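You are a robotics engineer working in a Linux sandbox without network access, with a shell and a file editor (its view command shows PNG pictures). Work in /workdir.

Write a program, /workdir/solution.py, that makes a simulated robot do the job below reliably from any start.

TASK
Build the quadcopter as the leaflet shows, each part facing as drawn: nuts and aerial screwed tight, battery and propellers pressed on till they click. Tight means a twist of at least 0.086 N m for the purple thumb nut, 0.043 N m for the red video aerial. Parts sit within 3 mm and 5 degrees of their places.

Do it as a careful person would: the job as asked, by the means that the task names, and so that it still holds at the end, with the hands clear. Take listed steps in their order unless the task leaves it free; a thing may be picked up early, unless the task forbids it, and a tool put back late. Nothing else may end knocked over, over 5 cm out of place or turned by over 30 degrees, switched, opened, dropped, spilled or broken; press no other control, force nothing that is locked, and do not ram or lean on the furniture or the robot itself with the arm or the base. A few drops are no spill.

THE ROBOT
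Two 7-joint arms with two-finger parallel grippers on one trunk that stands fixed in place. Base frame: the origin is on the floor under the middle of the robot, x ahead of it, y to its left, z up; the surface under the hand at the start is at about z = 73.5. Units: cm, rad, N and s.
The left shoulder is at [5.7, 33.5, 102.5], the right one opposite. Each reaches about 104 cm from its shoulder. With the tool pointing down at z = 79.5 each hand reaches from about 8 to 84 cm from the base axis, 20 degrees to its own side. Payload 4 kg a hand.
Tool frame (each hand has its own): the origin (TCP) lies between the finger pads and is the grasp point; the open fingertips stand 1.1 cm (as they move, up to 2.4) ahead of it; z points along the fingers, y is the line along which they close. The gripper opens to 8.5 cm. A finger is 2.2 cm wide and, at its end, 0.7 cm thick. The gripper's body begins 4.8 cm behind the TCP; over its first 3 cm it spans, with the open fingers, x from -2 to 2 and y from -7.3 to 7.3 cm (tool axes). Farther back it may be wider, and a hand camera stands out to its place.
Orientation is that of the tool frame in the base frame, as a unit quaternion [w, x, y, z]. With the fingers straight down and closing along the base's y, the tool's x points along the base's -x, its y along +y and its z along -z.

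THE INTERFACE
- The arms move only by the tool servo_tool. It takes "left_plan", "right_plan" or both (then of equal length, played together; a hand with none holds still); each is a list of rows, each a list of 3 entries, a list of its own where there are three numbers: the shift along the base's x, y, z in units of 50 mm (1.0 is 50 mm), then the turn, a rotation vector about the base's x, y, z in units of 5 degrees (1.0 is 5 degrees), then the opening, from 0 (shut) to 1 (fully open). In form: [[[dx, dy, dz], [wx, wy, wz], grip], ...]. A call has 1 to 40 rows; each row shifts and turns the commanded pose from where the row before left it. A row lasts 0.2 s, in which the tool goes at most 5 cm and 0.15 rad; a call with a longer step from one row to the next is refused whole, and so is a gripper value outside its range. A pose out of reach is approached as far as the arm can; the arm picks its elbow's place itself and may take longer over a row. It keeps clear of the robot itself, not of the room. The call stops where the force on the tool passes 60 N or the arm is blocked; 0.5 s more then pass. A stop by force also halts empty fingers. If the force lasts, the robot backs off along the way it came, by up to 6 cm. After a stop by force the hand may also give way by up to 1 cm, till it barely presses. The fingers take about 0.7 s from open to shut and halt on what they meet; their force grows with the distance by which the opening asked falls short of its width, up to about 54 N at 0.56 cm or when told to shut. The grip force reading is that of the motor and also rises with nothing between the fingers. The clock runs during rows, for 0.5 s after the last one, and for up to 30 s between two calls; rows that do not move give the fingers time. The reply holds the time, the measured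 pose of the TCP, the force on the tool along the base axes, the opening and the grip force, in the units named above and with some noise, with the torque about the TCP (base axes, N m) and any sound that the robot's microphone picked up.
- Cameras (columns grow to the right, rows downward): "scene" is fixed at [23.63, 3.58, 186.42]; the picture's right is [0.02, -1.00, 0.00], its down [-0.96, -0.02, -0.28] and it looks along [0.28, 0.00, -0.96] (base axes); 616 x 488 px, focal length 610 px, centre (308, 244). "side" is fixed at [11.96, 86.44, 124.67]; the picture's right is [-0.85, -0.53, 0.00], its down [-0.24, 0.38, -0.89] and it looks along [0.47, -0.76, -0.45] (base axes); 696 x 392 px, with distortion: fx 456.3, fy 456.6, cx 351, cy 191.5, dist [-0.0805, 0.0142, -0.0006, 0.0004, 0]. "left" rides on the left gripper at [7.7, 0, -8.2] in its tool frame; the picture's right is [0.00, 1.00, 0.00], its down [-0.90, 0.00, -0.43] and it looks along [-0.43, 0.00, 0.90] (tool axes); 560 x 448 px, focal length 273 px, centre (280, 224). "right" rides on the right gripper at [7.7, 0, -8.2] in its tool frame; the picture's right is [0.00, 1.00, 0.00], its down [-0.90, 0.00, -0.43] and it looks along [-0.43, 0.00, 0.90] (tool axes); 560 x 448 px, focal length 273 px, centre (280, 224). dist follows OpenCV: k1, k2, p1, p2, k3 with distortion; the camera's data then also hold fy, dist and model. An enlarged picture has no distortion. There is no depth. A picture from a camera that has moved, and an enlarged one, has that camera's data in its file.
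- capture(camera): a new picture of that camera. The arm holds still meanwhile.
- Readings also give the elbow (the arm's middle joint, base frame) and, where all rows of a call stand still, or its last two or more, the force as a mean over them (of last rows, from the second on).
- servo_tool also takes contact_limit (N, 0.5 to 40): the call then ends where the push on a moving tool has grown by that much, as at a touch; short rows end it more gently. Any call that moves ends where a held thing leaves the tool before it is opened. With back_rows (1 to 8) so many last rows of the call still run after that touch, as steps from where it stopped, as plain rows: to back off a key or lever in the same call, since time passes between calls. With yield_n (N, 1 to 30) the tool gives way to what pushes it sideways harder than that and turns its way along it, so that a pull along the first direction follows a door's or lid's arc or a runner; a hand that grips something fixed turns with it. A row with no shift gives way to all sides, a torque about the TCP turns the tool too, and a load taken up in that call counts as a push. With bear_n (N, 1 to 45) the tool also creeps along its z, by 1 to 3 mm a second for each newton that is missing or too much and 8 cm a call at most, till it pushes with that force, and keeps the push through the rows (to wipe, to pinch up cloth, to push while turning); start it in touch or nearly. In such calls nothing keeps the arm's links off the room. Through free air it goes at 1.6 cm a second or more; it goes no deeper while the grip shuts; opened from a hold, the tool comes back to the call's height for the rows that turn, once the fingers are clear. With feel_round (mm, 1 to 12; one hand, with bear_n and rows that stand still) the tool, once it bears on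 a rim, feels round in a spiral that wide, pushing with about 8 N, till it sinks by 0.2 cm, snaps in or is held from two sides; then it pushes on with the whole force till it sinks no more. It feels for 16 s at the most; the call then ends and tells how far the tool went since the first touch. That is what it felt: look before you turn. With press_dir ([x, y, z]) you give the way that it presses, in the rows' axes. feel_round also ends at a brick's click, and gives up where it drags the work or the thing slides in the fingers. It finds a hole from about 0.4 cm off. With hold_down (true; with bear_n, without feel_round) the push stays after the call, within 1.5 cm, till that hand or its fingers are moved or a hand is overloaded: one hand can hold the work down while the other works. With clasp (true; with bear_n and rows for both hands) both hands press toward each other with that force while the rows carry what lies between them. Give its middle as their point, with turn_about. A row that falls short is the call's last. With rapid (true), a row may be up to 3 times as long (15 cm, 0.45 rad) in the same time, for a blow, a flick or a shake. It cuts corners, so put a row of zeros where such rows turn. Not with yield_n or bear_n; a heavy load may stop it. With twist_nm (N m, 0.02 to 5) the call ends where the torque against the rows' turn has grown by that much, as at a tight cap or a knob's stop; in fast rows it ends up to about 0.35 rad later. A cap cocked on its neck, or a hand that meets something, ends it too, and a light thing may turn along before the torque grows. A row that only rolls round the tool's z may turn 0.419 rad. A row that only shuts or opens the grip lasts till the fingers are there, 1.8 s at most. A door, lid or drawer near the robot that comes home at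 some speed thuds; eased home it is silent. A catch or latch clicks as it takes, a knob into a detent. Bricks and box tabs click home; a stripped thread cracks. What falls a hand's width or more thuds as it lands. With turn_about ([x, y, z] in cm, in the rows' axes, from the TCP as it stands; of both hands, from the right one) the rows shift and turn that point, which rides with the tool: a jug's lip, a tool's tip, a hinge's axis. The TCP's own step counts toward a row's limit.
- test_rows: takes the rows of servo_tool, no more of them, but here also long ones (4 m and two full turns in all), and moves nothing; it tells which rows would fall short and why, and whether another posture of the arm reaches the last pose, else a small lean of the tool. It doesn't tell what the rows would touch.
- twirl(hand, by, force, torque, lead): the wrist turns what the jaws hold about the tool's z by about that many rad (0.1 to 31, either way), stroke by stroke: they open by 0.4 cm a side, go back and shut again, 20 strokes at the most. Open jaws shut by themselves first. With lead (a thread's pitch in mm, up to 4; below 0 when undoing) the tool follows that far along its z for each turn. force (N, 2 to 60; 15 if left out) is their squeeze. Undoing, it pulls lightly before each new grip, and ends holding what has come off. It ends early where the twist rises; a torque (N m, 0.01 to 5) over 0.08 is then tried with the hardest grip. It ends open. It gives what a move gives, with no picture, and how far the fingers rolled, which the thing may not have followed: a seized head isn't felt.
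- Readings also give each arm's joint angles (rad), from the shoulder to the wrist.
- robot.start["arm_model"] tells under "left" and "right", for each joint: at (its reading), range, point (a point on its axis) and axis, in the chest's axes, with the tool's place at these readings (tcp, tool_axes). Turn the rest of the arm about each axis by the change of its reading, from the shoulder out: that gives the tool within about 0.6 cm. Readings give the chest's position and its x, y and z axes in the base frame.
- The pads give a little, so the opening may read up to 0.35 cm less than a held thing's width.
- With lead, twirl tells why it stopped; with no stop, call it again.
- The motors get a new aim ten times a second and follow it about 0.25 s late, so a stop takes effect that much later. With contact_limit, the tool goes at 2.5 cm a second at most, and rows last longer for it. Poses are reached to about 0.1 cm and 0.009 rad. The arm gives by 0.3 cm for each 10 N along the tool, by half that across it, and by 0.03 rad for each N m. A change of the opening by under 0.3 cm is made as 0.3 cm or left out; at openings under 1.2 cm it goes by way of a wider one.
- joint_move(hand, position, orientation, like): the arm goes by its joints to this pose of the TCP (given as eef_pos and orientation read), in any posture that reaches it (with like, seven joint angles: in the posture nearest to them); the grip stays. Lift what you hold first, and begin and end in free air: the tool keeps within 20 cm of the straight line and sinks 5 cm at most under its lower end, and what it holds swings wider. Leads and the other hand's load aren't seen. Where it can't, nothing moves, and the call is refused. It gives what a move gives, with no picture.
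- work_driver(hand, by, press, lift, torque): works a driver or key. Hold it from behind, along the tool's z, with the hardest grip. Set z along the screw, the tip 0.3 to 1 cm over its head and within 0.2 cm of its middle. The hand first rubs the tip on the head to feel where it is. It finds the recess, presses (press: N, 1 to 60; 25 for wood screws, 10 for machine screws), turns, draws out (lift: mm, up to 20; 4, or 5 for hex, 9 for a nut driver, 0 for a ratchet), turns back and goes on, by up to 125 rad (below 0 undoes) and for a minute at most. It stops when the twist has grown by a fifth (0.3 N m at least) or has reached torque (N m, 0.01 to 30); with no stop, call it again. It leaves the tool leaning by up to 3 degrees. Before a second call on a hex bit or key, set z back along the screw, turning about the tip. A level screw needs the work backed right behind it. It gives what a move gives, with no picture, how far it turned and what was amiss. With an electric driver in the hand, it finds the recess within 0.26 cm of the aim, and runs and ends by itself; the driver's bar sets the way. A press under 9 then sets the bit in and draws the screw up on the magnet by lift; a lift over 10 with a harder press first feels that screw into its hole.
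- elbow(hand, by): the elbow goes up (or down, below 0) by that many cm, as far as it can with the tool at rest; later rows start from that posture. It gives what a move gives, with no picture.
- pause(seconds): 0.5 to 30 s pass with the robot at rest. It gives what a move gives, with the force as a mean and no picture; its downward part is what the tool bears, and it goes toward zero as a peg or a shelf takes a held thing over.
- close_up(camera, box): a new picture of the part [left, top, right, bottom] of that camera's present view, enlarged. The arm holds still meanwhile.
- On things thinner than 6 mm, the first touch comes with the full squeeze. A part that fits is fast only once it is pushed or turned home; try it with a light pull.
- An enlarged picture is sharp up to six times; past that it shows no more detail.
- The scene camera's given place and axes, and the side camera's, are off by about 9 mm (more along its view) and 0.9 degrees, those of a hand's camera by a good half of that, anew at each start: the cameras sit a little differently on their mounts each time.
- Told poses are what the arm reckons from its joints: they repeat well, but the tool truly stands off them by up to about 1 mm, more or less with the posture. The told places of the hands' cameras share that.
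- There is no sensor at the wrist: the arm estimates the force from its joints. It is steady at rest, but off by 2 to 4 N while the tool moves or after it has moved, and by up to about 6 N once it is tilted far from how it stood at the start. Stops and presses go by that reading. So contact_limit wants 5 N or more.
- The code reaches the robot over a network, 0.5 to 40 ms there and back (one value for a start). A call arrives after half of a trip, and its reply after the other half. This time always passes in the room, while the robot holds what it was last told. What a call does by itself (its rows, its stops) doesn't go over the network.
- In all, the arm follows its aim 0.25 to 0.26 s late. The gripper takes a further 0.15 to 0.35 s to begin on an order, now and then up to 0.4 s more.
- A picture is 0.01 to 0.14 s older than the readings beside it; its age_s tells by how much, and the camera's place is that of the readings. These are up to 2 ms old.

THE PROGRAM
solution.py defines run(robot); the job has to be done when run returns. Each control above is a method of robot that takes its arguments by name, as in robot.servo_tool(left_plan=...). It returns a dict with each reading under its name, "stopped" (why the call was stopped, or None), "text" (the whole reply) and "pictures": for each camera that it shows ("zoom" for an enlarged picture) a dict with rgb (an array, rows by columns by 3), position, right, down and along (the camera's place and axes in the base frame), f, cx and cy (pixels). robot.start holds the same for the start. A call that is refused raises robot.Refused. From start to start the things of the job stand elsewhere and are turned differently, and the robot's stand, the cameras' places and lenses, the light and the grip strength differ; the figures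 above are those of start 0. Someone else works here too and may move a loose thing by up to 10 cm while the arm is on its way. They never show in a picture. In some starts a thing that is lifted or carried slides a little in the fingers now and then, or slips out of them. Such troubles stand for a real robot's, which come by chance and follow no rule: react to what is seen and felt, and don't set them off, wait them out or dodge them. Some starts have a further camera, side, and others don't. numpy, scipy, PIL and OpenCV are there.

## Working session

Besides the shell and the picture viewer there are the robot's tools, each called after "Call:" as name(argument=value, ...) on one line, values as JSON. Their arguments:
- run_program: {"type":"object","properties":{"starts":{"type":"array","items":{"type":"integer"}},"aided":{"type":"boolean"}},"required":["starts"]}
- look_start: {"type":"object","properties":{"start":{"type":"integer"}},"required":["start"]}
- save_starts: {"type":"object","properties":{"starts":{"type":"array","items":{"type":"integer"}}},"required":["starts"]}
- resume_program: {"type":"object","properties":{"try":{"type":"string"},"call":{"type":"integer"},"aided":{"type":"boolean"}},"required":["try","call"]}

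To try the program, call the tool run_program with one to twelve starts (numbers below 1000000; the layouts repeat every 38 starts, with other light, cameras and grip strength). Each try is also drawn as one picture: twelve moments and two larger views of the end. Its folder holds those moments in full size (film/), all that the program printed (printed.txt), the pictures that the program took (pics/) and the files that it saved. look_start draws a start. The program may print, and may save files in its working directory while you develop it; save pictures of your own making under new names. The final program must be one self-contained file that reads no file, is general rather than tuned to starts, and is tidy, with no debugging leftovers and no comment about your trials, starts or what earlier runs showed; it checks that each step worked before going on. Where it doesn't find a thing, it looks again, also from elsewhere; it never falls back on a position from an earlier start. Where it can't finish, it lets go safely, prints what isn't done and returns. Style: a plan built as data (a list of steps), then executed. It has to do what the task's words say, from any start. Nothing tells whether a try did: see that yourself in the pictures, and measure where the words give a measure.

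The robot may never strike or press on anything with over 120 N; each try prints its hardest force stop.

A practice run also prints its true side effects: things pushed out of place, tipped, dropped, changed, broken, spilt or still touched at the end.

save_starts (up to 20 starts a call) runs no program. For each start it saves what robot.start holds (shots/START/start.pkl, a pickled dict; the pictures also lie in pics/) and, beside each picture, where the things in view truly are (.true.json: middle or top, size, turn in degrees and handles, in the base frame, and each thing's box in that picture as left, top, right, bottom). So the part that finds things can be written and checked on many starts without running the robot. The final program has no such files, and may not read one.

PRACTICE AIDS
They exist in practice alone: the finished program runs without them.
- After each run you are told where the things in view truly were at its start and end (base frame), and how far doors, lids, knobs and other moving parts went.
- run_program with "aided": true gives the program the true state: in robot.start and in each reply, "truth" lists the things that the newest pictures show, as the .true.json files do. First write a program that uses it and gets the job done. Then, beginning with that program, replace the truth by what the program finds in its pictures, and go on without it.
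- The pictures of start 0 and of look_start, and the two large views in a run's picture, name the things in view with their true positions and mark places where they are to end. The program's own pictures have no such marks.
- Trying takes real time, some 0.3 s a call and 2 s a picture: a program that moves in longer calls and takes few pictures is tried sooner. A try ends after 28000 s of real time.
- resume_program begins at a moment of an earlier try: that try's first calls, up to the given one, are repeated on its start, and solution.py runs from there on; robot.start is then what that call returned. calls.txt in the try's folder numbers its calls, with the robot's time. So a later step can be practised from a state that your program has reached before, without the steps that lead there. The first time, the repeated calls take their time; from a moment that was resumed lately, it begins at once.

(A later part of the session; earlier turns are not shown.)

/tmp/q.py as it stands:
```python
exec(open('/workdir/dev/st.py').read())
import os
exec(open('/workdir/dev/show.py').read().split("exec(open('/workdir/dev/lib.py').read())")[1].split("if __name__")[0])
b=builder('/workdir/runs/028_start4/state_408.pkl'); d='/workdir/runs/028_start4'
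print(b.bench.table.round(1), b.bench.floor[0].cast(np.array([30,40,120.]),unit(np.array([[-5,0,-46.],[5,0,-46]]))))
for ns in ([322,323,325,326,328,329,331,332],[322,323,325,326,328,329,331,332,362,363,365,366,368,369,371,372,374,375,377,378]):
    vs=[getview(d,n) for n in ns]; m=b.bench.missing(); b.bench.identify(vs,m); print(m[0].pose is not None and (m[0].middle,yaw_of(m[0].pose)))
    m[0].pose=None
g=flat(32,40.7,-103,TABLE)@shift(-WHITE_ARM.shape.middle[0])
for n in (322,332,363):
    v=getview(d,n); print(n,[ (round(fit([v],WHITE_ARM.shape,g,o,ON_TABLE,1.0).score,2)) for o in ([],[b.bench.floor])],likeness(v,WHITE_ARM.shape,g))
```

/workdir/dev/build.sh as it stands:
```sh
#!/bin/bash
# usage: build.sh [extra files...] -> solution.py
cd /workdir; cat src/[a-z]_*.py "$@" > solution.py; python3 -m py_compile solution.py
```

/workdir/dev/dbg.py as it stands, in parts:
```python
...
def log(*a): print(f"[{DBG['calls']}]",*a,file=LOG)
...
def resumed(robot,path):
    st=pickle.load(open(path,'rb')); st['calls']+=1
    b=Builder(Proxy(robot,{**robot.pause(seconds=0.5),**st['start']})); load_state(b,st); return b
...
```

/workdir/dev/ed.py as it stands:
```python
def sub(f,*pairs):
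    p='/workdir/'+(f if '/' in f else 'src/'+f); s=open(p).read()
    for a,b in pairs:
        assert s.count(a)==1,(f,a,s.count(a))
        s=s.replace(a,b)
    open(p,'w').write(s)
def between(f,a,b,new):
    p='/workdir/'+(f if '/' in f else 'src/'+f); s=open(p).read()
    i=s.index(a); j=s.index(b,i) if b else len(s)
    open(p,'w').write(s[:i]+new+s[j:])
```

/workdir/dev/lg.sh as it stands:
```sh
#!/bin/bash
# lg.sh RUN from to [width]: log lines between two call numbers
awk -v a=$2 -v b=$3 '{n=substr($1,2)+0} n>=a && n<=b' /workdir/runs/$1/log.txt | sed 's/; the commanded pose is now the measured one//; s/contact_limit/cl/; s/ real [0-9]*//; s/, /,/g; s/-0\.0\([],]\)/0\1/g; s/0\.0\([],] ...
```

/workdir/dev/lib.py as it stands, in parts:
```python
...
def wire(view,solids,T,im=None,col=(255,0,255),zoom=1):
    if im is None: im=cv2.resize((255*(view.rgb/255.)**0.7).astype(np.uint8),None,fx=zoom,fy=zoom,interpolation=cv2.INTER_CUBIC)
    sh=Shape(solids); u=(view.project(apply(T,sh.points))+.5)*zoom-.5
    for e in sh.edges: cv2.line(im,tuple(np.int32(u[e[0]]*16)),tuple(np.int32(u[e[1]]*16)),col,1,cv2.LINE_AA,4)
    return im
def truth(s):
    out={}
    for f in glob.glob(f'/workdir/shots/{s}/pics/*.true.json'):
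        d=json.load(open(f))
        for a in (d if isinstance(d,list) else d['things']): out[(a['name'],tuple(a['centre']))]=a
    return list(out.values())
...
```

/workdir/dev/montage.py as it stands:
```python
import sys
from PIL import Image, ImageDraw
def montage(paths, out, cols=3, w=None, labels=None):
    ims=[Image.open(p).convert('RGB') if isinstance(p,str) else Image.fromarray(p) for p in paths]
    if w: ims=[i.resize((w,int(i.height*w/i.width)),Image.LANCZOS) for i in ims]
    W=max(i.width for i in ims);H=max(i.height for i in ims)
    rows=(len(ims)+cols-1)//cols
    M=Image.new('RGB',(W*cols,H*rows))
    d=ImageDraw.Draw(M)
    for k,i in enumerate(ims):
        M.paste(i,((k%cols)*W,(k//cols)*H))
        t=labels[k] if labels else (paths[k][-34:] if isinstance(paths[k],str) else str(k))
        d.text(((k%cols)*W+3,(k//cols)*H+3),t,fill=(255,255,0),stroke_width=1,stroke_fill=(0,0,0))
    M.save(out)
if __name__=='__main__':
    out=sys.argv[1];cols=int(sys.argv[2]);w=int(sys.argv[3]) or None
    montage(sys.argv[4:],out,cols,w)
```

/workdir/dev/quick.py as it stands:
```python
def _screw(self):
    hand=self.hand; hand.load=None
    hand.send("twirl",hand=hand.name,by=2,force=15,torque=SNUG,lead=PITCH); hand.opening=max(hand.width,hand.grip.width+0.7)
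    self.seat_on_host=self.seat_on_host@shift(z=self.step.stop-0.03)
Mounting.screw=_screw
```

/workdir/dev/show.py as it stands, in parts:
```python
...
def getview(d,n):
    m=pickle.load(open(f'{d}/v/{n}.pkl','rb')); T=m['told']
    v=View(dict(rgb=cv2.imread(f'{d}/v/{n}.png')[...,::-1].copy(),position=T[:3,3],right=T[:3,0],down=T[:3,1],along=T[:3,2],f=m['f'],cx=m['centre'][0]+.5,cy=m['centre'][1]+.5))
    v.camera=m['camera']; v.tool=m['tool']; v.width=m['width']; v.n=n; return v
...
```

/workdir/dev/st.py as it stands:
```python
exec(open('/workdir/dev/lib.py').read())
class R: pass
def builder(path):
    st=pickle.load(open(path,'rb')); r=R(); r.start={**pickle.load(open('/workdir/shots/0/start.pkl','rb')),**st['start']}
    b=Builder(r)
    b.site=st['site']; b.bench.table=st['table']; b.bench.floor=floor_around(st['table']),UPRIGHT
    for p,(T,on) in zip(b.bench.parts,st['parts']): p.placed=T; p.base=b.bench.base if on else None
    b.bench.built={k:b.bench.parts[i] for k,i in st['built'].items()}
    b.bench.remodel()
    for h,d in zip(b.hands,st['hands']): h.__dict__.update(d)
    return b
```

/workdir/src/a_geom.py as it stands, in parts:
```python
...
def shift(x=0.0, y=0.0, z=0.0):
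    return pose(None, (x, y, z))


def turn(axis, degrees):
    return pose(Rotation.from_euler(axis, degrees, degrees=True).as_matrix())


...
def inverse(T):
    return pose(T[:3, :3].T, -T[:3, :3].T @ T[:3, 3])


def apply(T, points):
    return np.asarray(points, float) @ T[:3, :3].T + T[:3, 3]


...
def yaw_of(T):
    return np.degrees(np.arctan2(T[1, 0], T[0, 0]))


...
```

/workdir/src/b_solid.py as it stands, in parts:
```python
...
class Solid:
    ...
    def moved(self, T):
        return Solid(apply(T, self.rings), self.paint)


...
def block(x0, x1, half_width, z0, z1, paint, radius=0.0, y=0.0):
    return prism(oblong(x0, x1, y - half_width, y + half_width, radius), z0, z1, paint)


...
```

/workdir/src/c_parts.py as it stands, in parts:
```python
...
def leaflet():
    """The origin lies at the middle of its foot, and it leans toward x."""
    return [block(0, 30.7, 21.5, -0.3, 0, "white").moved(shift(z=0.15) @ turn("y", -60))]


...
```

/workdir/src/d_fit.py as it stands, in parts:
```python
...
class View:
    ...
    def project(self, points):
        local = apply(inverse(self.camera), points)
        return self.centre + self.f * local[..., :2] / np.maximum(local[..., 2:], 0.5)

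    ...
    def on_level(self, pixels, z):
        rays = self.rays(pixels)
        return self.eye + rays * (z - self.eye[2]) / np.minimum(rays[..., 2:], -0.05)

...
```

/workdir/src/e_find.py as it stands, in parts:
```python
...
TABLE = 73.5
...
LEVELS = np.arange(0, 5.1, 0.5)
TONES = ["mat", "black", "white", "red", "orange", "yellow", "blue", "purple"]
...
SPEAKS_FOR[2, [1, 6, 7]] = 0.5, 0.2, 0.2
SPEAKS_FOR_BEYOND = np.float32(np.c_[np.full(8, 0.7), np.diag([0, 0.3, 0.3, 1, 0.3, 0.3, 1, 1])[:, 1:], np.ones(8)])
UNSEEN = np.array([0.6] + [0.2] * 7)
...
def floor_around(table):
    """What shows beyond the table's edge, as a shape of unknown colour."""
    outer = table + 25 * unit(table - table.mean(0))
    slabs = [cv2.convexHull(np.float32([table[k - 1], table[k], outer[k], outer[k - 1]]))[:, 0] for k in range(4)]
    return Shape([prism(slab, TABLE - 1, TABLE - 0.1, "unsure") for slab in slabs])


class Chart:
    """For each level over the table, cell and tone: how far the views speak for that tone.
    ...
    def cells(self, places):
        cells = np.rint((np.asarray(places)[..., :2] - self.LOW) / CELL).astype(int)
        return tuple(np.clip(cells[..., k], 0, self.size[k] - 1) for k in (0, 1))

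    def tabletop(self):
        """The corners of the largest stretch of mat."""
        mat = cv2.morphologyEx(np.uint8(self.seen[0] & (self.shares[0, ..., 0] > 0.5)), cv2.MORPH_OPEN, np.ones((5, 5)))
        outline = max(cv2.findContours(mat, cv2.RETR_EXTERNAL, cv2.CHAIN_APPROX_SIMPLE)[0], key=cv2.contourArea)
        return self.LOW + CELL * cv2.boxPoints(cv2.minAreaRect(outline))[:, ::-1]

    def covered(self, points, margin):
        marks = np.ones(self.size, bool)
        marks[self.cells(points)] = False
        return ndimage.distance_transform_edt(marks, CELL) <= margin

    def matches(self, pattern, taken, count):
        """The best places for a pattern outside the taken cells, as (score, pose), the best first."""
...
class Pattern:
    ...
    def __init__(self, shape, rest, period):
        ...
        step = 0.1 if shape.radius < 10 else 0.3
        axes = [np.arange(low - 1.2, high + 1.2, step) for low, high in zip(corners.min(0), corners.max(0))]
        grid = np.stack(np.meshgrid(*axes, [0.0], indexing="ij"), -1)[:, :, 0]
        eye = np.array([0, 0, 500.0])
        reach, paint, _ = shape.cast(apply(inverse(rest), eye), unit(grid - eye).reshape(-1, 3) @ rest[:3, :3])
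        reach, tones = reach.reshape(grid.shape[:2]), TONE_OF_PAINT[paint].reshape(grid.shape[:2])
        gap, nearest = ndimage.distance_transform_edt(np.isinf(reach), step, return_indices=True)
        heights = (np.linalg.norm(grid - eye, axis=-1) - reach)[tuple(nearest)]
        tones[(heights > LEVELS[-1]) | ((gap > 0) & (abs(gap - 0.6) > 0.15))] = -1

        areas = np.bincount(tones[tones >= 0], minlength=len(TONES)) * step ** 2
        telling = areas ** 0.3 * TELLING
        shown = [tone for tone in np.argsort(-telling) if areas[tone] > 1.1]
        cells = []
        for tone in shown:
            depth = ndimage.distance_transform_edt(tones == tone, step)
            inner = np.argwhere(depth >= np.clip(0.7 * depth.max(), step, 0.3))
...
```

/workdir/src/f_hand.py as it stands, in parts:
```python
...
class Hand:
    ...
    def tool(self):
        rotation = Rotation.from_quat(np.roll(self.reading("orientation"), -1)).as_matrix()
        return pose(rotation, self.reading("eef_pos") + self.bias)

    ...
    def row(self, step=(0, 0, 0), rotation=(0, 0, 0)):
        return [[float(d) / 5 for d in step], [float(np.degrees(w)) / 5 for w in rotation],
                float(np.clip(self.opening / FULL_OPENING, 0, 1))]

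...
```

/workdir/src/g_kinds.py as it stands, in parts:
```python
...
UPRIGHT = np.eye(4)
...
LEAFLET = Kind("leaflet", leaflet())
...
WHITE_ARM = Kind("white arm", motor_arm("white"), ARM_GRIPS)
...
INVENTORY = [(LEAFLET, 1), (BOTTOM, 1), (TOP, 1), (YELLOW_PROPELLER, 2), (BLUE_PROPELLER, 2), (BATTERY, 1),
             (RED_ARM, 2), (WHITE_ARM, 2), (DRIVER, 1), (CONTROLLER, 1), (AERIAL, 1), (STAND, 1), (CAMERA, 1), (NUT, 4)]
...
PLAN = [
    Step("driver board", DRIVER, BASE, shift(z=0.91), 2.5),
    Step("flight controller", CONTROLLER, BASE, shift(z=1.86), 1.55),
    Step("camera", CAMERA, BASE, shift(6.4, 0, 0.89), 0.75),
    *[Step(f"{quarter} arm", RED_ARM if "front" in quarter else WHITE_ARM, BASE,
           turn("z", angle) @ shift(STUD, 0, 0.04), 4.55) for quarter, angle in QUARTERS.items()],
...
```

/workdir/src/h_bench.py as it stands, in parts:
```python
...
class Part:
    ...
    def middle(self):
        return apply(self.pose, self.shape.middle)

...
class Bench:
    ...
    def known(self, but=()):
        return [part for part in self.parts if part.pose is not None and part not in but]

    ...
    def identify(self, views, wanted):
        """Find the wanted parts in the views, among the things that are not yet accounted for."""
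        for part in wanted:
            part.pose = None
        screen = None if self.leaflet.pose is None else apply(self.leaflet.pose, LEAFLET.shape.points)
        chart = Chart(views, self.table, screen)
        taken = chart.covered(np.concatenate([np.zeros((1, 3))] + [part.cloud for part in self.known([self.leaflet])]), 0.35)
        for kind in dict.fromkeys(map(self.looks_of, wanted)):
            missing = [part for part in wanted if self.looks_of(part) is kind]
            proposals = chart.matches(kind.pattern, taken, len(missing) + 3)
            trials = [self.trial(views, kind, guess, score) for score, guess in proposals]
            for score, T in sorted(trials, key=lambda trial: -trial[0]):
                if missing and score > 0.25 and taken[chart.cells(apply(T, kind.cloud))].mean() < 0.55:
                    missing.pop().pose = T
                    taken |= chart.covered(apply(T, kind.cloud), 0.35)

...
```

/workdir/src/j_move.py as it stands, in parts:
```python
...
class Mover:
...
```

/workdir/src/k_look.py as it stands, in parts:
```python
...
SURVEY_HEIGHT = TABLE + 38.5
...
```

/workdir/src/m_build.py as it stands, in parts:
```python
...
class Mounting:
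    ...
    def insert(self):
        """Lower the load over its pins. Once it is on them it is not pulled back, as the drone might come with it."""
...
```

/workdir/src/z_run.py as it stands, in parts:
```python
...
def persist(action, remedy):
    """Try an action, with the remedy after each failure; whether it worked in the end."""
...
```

```bash
cd /workdir; cat >> /tmp/q.py <<'EOF'
bench=b.bench
for w in (0.3,0.5,0.7):
  SPEAKS_FOR_BEYOND[2,2]=SPEAKS_FOR_BEYOND[1,1]=w
  for ns in ([322,323,325,326,328,329,331,332],[322,323,325,326,328,329,331,332,362,363,365,366,368,369,371,372,374,375,377,378]):
    vs=[getview(d,n) for n in ns]
    chart=Chart(vs,bench.table,apply(bench.leaflet.pose, LEAFLET.shape.points))
    taken = chart.covered(np.concatenate([np.zeros((1, 3))] + [part.cloud for part in bench.known([bench.leaflet])]), 0.35)
    pat=WHITE_ARM.pattern; P=apply(g,pat.points); c=chart.cells(P); f=chart.shares[pat.levels,c[0],c[1],pat.tones]
    print(w,[TONES[t] for t in dict.fromkeys(pat.tones)],(f@pat.groups).round(2),f[0].round(2),[(round(s,2),T[:2,3].round().tolist(),round(yaw_of(T))) for s,T in chart.matches(pat,taken,5)])
print(g[:3,3])
EOF
python /tmp/q.py | tail -7
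```

```text
0.3 ['white', 'black', 'mat'] [0.32 0.22 0.76] 0.29 [(np.float64(0.75), [90.0, 16.0], 175), (np.float64(0.73), [80.0, 17.0], -20), (np.float64(0.73), [87.0, 16.0], 175), (np.float64(0.7), [82.0, 16.0], 10), (np.float64(0.67), [84.0, 16.0], 175)]
0.3 ['white', 'black', 'mat'] [0.48 0.36 0.8 ] 0.87 [(np.float64(0.73), [91.0, 15.0], 180), (np.float64(0.71), [87.0, 16.0], 180), (np.float64(0.69), [81.0, 16.0], 0), (np.float64(0.68), [84.0, 15.0], 0), (np.float64(0.63), [84.0, 16.0], 175)]
0.5 ['white', 'black', 'mat'] [0.47 0.36 0.76] 0.49 [(np.float64(0.74), [90.0, 16.0], 175), (np.float64(0.73), [80.0, 17.0], -20), (np.float64(0.71), [87.0, 16.0], 180), (np.float64(0.7), [82.0, 16.0], 10), (np.float64(0.67), [84.0, 16.0], 175)]
0.5 ['white', 'black', 'mat'] [0.56 0.47 0.8 ] 0.89 [(np.float64(0.73), [91.0, 15.0], 180), (np.float64(0.69), [87.0, 16.0], 180), (np.float64(0.68), [80.0, 17.0], -15), (np.float64(0.68), [83.0, 16.0], 0), (np.float64(0.61), [84.0, 17.0], 180)]
0.7 ['white', 'black', 'mat'] [0.61 0.51 0.76] 0.68 [(np.float64(0.74), [90.0, 16.0], 175), (np.float64(0.73), [80.0, 17.0], -20), (np.float64(0.71), [87.0, 16.0], 180), (np.float64(0.7), [82.0, 16.0], 10), (np.float64(0.69), [101.0, 26.0], 85)]
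0.7 ['white', 'black', 'mat'] [0.64 0.58 0.8 ] 0.92 [(np.float64(0.73), [90.0, 15.0], 180), (np.float64(0.7), [87.0, 16.0], -175), (np.float64(0.69), [81.0, 16.0], 0), (np.float64(0.69), [101.0, 62.0], -85), (np.float64(0.67), [33.0, 44.0], -105)]
[32.9554796  44.83863685 73.5       ]
```

```bash
cd /workdir; cat > /tmp/q2.py <<'EOF'
exec(open('/workdir/dev/st.py').read())
import os
exec(open('/workdir/dev/show.py').read().split("exec(open('/workdir/dev/lib.py').read())")[1].split("if __name__")[0])
b=builder('/workdir/runs/028_start4/state_408.pkl'); d='/workdir/runs/028_start4'
v=getview(d,326); L=b.bench.leaflet.pose
print(apply(inverse(L),v.on_level(np.array([[435.,258],[408,335]]),TABLE)), v.project(apply(L,(15.35,21.5,26.7))))
ims=[]
for n in (326,329,341,344,363-1,372):
    v=getview(d,n); ims.append(wire(v,leaflet(),L))
montage(ims,'/workdir/dev/m.png',3,None,list('abcdef'))
EOF
python /tmp/q2.py
```

```text
[[ 1.93748347e+01  2.02877910e+01 -3.42992622e-05]
 [ 1.95684606e+01  1.18660630e+01 -2.35748347e-05]] [757.56184133 467.37182712]
```

View /workdir/dev/m.png

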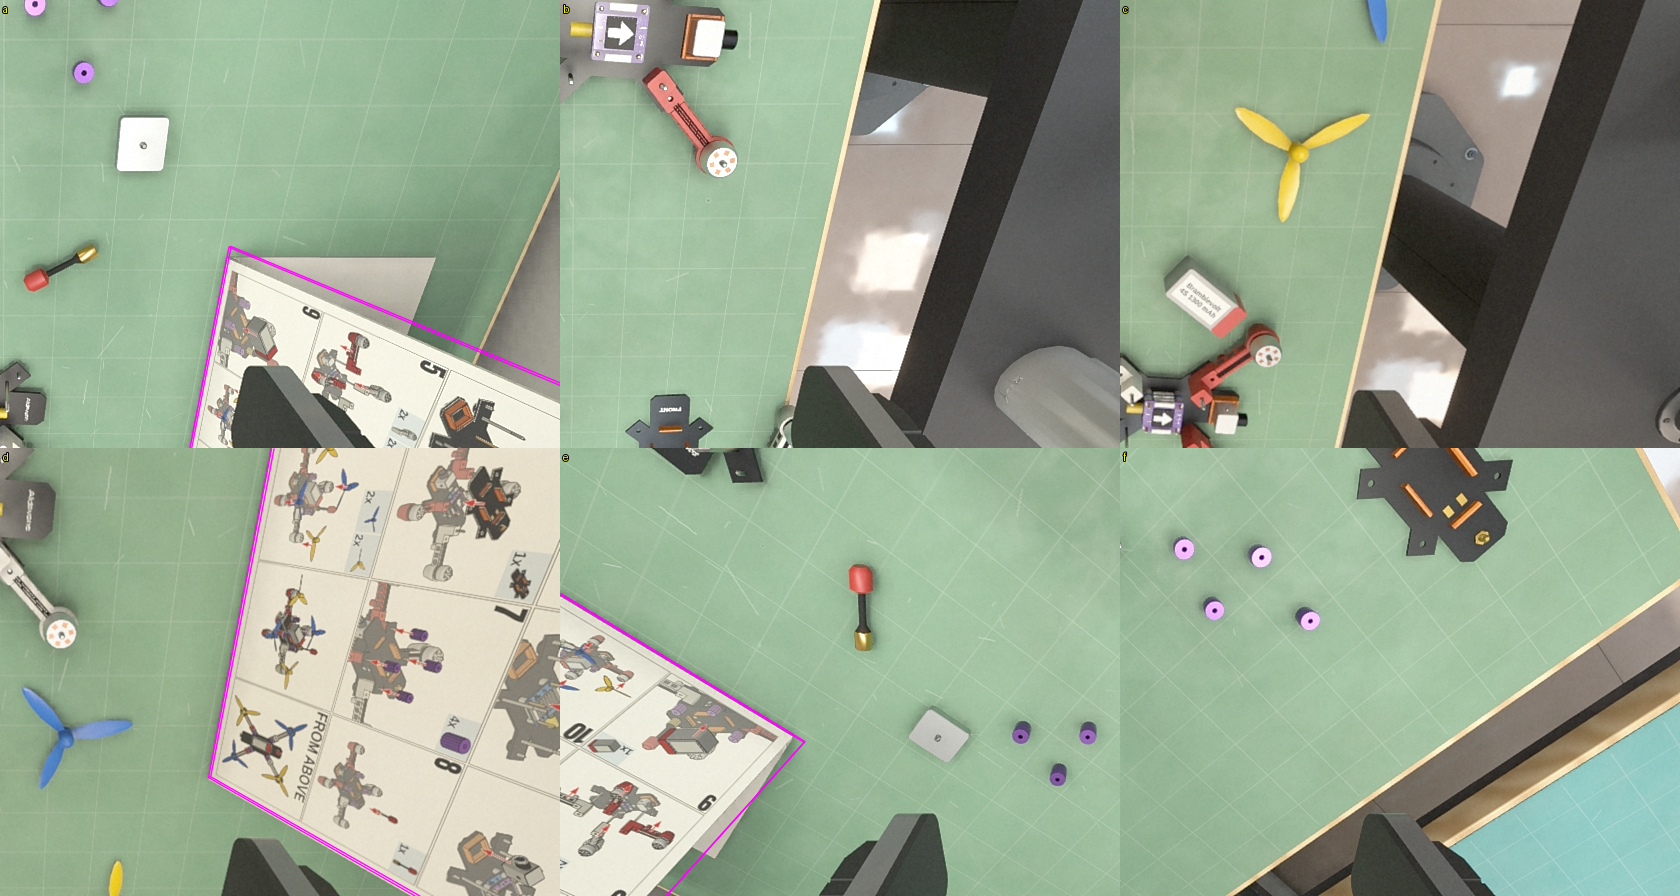

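```bash
cd /workdir; cat > /tmp/e.py <<'EOF'
import sys; sys.path.insert(0,'/workdir/dev')
from ed import *
sub('c_parts.py',('''.moved(shift(z=0.15) @ turn("y", -60))]''','''.moved(shift(z=0.15) @ turn("y", -60)),
            block(0.5, 20, 21.5, 0, 0.2, "unsure")]'''))
sub('e_find.py',("        tones[(heights > LEVELS[-1]) | ((gap > 0) & (abs(gap - 0.6) > 0.15))] = -1","        tones[(heights > LEVELS[-1]) | (tones[tuple(nearest)] < 0) | ((gap > 0) & (abs(gap - 0.6) > 0.15))] = -1"),
("np.diag([0, 0.3, 0.3, 1, 0.3, 0.3, 1, 1])","np.diag([0, 0.5, 0.5, 1, 0.3, 0.3, 1, 1])"))
EOF
python /tmp/e.py; python /tmp/q.py | cut -c1-250 | sed 's/np.float64//g' | tail -12; cat dev/t2.py
```

```text
(array([31.94540378, 40.72628782, 75.97496206]), (-103.16619763142742))
(array([31.97985587, 40.67072759, 75.97508764]), (-103.19090423377226))
322 [0.97, 0.98] 0.6656717607918309
332 [0.93, 0.98] 0.6596905415871805
363 [0.91, 0.96] 0.7334721710163089
0.3 ['white', 'black', 'mat'] [0.32 0.22 0.76] 0.29 [((0.54), [57.0, -4.0], 135), ((0.52), [64.0, 31.0], -65), ((0.51), [64.0, 25.0], 55), ((0.51), [52.0, 3.0], -155), ((0.5), [57.0, 2.0], -115)]
0.3 ['white', 'black', 'mat'] [0.48 0.36 0.8 ] 0.87 [((0.56), [33.0, 45.0], -105), ((0.53), [33.0, 40.0], 90), ((0.52), [64.0, 25.0], 55), ((0.51), [51.0, -13.0], -175), ((0.51), [56.0, -5.0], 130)]
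0.5 ['white', 'black', 'mat'] [0.47 0.36 0.76] 0.49 [((0.55), [101.0, 62.0], -85), ((0.55), [101.0, 25.0], 85), ((0.55), [101.0, 29.0], 85), ((0.55), [33.0, 45.0], -105), ((0.54), [101.0, 18.0], 85)]
0.5 ['white', 'black', 'mat'] [0.56 0.47 0.8 ] 0.89 [((0.6), [33.0, 44.0], -105), ((0.55), [101.0, 62.0], -85), ((0.54), [33.0, 42.0], 100), ((0.54), [101.0, 21.0], 90), ((0.53), [101.0, 16.0], 90)]
0.7 ['white', 'black', 'mat'] [0.61 0.51 0.76] 0.68 [((0.69), [101.0, 26.0], 85), ((0.69), [101.0, 62.0], -85), ((0.68), [101.0, 29.0], 85), ((0.68), [101.0, 18.0], 85), ((0.67), [100.0, 36.0], -85)]
0.7 ['white', 'black', 'mat'] [0.64 0.58 0.8 ] 0.92 [((0.69), [101.0, 62.0], -85), ((0.67), [33.0, 44.0], -105), ((0.67), [101.0, 20.0], 90), ((0.66), [101.0, 46.0], 85), ((0.66), [101.0, 25.0], 90)]
[32.9554796  44.83863685 73.5       ]
t0=__import__('time').time()
exec(open('dev/lib.py').read())
print('load',round(time.time()-t0,1),[len(k.cloud) for k,_ in INVENTORY])
_t=Bench.trial; log=[]
def tr(self,views,kind,guess,score):
    r=_t(self,views,kind,guess,score); log.append((kind,r[0],r[1])); return r
Bench.trial=tr
ims=[]
for s in map(int,sys.argv[1:]):
    vs=[View(a['pic']) for a in pickle.load(open(f'runs/011_start{s}/views.pkl','rb'))[:12]]
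    b=Bench(); t=time.time(); log.clear(); b.table=Chart(vs).tabletop(); b.identify(vs,b.parts[:1]); b.identify(vs,b.parts[1:]); tt=truth(s); line=''
    for k,n in INVENTORY:
        ps=[p for p in b.parts if p.kind is k and p.pose is not None]
        acc=[sc for kk,sc,T in log if any(T is p.pose for p in ps)]
        rej=[sc for kk,sc,T in log if kk is k and all(np.linalg.norm(apply(T,k.shape.middle)-p.middle)>2 for p in ps)]
        err=[min(np.linalg.norm(p.middle[:2]-a['centre'][:2]) for a in tt) for p in ps]
        line+=f" {k.name[:5]}:{min(acc,default=0):.2f}/{max(rej,default=0):.2f}"+('' if len(ps)==n else ' MISSING')+(f' ERR{max(err):.1f}' if k.grips and 'prop' not in k.name and max(err,default=0)>1.5 else '')
    print(s,round(time.time()-t),line)
    for kk,sc,T in log:
        if kk in (CAMERA,WHITE_ARM,NUT) and any(p.pose is None for p in b.parts if p.kind is kk): print('   ',kk.name,round(sc,2),apply(T,kk.shape.middle)[:2].round(),round(yaw_of(T)),end='')
    if any(p.pose is None for p in b.parts): print('\n  T',[(a['name'][:5],a['centre'][:2],a['yaw']) for a in tt if a['name'][:5] in ('white','small')])
```

```bash
cd /workdir; sed -i 's/len(missing) + 3)/len(missing) + 5)/' src/h_bench.py; sed -i 's/b.table=Chart(vs).tabletop(); /b.table=Chart(vs).tabletop(); b.floor=floor_around(b.table),UPRIGHT; /' dev/t2.py; (OMP_NUM_THREADS=1 python dev/t2.py 0 1 2 3 > /tmp/a.txt 2>&1 &  OMP_NUM_THREADS=1 python dev/t2.py 5 7 9 22 > /tmp/b.txt 2>&1; wait); cat /tmp/a.txt /tmp/b.txt | cut -c1-260; ls -d runs/011*
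cat > dev/x2.py <<'EOF'
QUIET=False
def run(robot):
    b=resumed(robot,'/workdir/runs/028_start1/state_290.pkl')
    step=next(s for s in PLAN if s.name=='top plate')
    print(persist(partial(b.mount,step),b.recover))
EOF
dev/build.sh dev/dbg.py dev/x2.py
```

```text
load 0.3 [2467, 3294, 2394, 691, 684, 1221, 1516, 1516, 868, 696, 485, 483, 428, 230]
0 8  leafl:0.91/0.65 botto:0.62/0.07 top p:0.50/0.03 yello:0.93/0.14 blue :0.97/0.17 batte:0.77/0.11 red a:0.47/0.16 white:0.70/0.13 drive:0.70/0.00 fligh:0.76/0.00 aeria:0.73/0.00 stand:0.86/0.52 camer:0.65/0.37 thumb:0.56/0.19
Traceback (most recent call last):
  File "/workdir/dev/t2.py", line 10, in <module>
    vs=[View(a['pic']) for a in pickle.load(open(f'runs/011_start{s}/views.pkl','rb'))[:12]]
                                            ~~~~^^^^^^^^^^^^^^^^^^^^^^^^^^^^^^^^^^^^^
FileNotFoundError: [Errno 2] No such file or directory: 'runs/011_start1/views.pkl'
load 0.3 [2467, 3294, 2394, 691, 684, 1221, 1516, 1516, 868, 696, 485, 483, 428, 230]
Traceback (most recent call last):
  File "/workdir/dev/t2.py", line 10, in <module>
    vs=[View(a['pic']) for a in pickle.load(open(f'runs/011_start{s}/views.pkl','rb'))[:12]]
                                            ~~~~^^^^^^^^^^^^^^^^^^^^^^^^^^^^^^^^^^^^^
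FileNotFoundError: [Errno 2] No such file or directory: 'runs/011_start5/views.pkl'
runs/011_start0
runs/011_start12
runs/011_start15
runs/011_start19
runs/011_start2
runs/011_start20
runs/011_start22
runs/011_start6
```

Call:
resume_program(try="028_start1", call=290)

```text
start 1: the program ran to its end; ended at 516 s after 15 calls; force stops 0; side effects: none; picture: runs/030_start1/film.png
truly, at the start (base frame, cm): drone bottom plate middle [56.3, -1.7, 76.2], turned 3.0 degrees; blue motor driver board middle [56.0, 15.3, 74.1], turned -79.0 degrees; purple flight controller middle [76.0, 9.5, 74.1], turned -152.0 degrees; small drone camera middle [46.7, -1.1, 74.8], turned 156.0 degrees; drone top plate middle [50.1, 48.9, 74.1], turned 22.0 degrees; red motor arm middle [40.8, 20.7, 76.0], turned -52.0 degrees; red motor arm middle [51.6, 26.9, 76.0], turned 86.0 degrees; white motor arm middle [70.0, 3.1, 76.0], turned 180.0 degrees; white motor arm middle [61.4, 29.3, 76.0], turned -63.0 degrees; purple thumb nut middle [71.2, 40.3, 74.4], turned -115.0 degrees; purple thumb nut middle [71.2, 15.7, 74.4], turned -130.0 degrees; purple thumb nut middle [39.3, 40.7, 74.4], turned -10.0 degrees; purple thumb nut middle [44.1, 35.8, 74.4], turned 18.0 degrees; red video aerial middle [79.2, -3.9, 74.3], turned -8.0 degrees; grey flight battery middle [76.5, -15.1, 75.0], turned 38.0 degrees; yellow propeller middle [45.9, -19.0, 74.6], turned -66.0 degrees
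truly, at the end (base frame, cm): drone bottom plate middle [54.3, -4.4, 76.2], turned 20.0 degrees; blue motor driver board middle [53.9, -3.5, 75.0], turned 20.0 degrees; purple flight controller middle [54.2, -4.2, 76.0], turned 20.0 degrees; small drone camera middle [56.7, -10.8, 75.7], turned 20.0 degrees; drone top plate middle [54.3, -4.4, 78.1], turned 20.0 degrees; red motor arm middle [62.4, -8.0, 76.0], turned -25.0 degrees; red motor arm middle [50.4, -12.4, 76.0], turned -116.0 degrees; white motor arm middle [46.0, -0.4, 76.0], turned 154.0 degrees; white motor arm middle [58.0, 4.0, 76.0], turned 65.0 degrees; purple thumb nut middle [71.2, 40.3, 74.4], turned -115.0 degrees; purple thumb nut middle [71.2, 15.7, 74.4], turned -130.0 degrees; purple thumb nut middle [39.3, 40.7, 74.4], turned -10.0 degrees; purple thumb nut middle [44.1, 35.8, 74.4], turned 18.0 degrees; red video aerial middle [79.2, -3.9, 74.3], turned -8.0 degrees; grey flight battery middle [76.5, -15.1, 75.0], turned 38.0 degrees; yellow propeller middle [62.0, -52.7, 74.6], turned -60.0 degrees
True
```

```bash
cd /workdir; dev/lg.sh 030_start1 0 999 140 | grep -v "fit#" | head -24; cat > dev/drop.py <<'EOF'
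# ---- development: let loads fall at random moments of a crossing
_cross=Mover.cross; DROP=dict(p=0.22,rng=None,on=False)
def cross(self,hand,goal):
    if DROP['rng'] is None: DROP['rng']=np.random.default_rng(int(1000*abs(sum(hand.robot.start['left_joint angles'])))+DROP.get('seed',0))
    DROP['on']=bool(hand.load) and DROP['rng'].random()<DROP['p']
    try: return _cross(self,hand,goal)
    finally: DROP['on']=False
Mover.cross=cross
_play=Hand.play
def play(self,rows,**o):
    if DROP['on']:
        DROP['on']=False; k=int(DROP['rng'].integers(0,len(rows))); rows=[list(r) for r in rows]+[self.row()]*8
        rows=[[r[0],r[1],min(1,(self.width+1.6)/8.5)] if k<=i<k+3 else r for i,r in enumerate(rows)]
        log('INJECT',self.load.kind.name,k,len(rows)-8)
    return _play(self,rows,**o)
Hand.play=play
EOF
cat > dev/t2.py <<'EOF'
"""offline: finder margins on the survey views of runs"""
import os
exec(open('/workdir/dev/show.py').read().split("if __name__")[0])
_t=Bench.trial; log=[]
def tr(self,views,kind,guess,score):
    r=_t(self,views,kind,guess,score); log.append((kind,r[0],r[1])); return r
Bench.trial=tr
for d in sys.argv[1:]:
    first=min(glob.glob(d+'/state_*.pkl'),key=lambda f:int(f.split('_')[-1][:-4])); st=pickle.load(open(first,'rb')); vs=[]
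    for n in range(st['calls']+1):
        if os.path.exists(f'{d}/v/{n}.pkl'):
            v=getview(d,n)
            if abs(v.tool[2,3]-SURVEY_HEIGHT)<.5 and len(vs)<16: v.camera=v.told@st['hands'][pickle.load(open(f'{d}/v/{n}.pkl','rb'))['hand']=='right']['correction']; vs.append(v)
    b=Bench(); t=time.time(); log.clear(); b.table=Chart(vs).tabletop(); b.floor=floor_around(b.table),UPRIGHT; b.identify(vs,b.parts[:1]); b.identify(vs,b.parts[1:]); tt=truth(int(d.split('start')[1])%38); line=''
    for k,n in INVENTORY:
        ps=[p for p in b.parts if p.kind is k and p.pose is not None]
        acc=[sc for kk,sc,T in log if any(T is p.pose for p in ps)]
        rej=[sc for kk,sc,T in log if kk is k and all(np.linalg.norm(apply(T,k.shape.middle)-p.middle)>2 for p in ps)]
        err=[min(np.linalg.norm(p.middle[:2]-a['centre'][:2]) for a in tt) for p in ps]
        if len(ps)<n or min(acc)<0.5 or min(acc)-max(rej,default=0)<0.2: line+=f" {k.name[:7]}:{min(acc,default=0):.2f}/{max(rej,default=0):.2f}"+('' if len(ps)==n else ' MISSING')
        line+=(f' {k.name[:7]} ERR{max(err):.1f}' if k.grips and 'prop' not in k.name and max(err,default=0)>1.5 else '')
    print(d[5:],len(vs),round(time.time()-t),line,flush=True)
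EOF
(OMP_NUM_THREADS=1 nohup python dev/t2.py runs/028_* runs/025_start{10,15,19} runs/024_start{0,2,3} > /tmp/t2.txt 2>&1 &); dev/build.sh dev/dbg.py dev/quick.py dev/drop.py
```

```text
[291] > mount top plate
[291] > mend top plate top plate[54.0,-4.2,78.9]
[292] r 11  t486 p[37.99,-53.95,105.55] e[0,0,0] w8.53 F[0,1.0,-1.2]
[293] l 21  t491 p[54.31,-3.99,85.48] e[0,0,0] w6.72 F[0.5,2.7,0]
[293] > measure
[294] < seated top plate [-0.01,-0.01,0.95] tilt 3.2 yaw 0.2
[295] l 2  t492 p[54.32,-3.84,83.55] e[-0.01,0.07,0.07] w5.72 F[2.0,0.9,-0.6]
[296] l 3 {'cl': 8} t494 p[54.2,-4.01,80.93] e[-0.01,0.02,0.02] w5.72 F[1.9,1.7,0.8]
[297] l 1  t496 p[54.21,-3.98,80.95] e[0,0.05,0.04] w4.16 F[1.8,2.9,0]
[298] > settle 
[298] > lower left 
[299] l 1  t497 p[54.0,-4.09,81.16] e[-0.08,-0.02,0.26] w4.16 F[0.9,1.9,1.9]
[300] l 11 {'cl': 8} t498 p[54.09,-4.01,81.02] e[0,0,0] w4.16 F[2.0,2.0,0.1] stopped in row 4 (left hand): the force on the tool changed by 
[300] < lower 1.032
[301] l 3 {'bear_n': 7,'feel_round': 2} t512 p[54.23,-4.12,80.04] e[0,0,0] w4.16 F[1.5,1.8,0.3] T0.07 the left tool went since the first tou
[302] l 5 {'bear_n': 1} t514 p[54.23,-4.12,80.04] e[0,0,0] w4.16 F[1.2,2.1,1.2] T0.07
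[302] < settle 0.053
[303] l 1  t515 p[54.23,-4.11,80.04] e[0,0.01,0] w4.92 F[1.0,2.1,0.3]
[304] l 2  t516 p[54.23,-4.22,84.47] e[0.02,-0.01,-0.07] w4.92 F[1.1,3.3,-1.3]
[304] > measure
[305] < seated top plate [0.04,0,0.06] tilt 0.1 yaw 0.3
[305] STATE mount top plate
```

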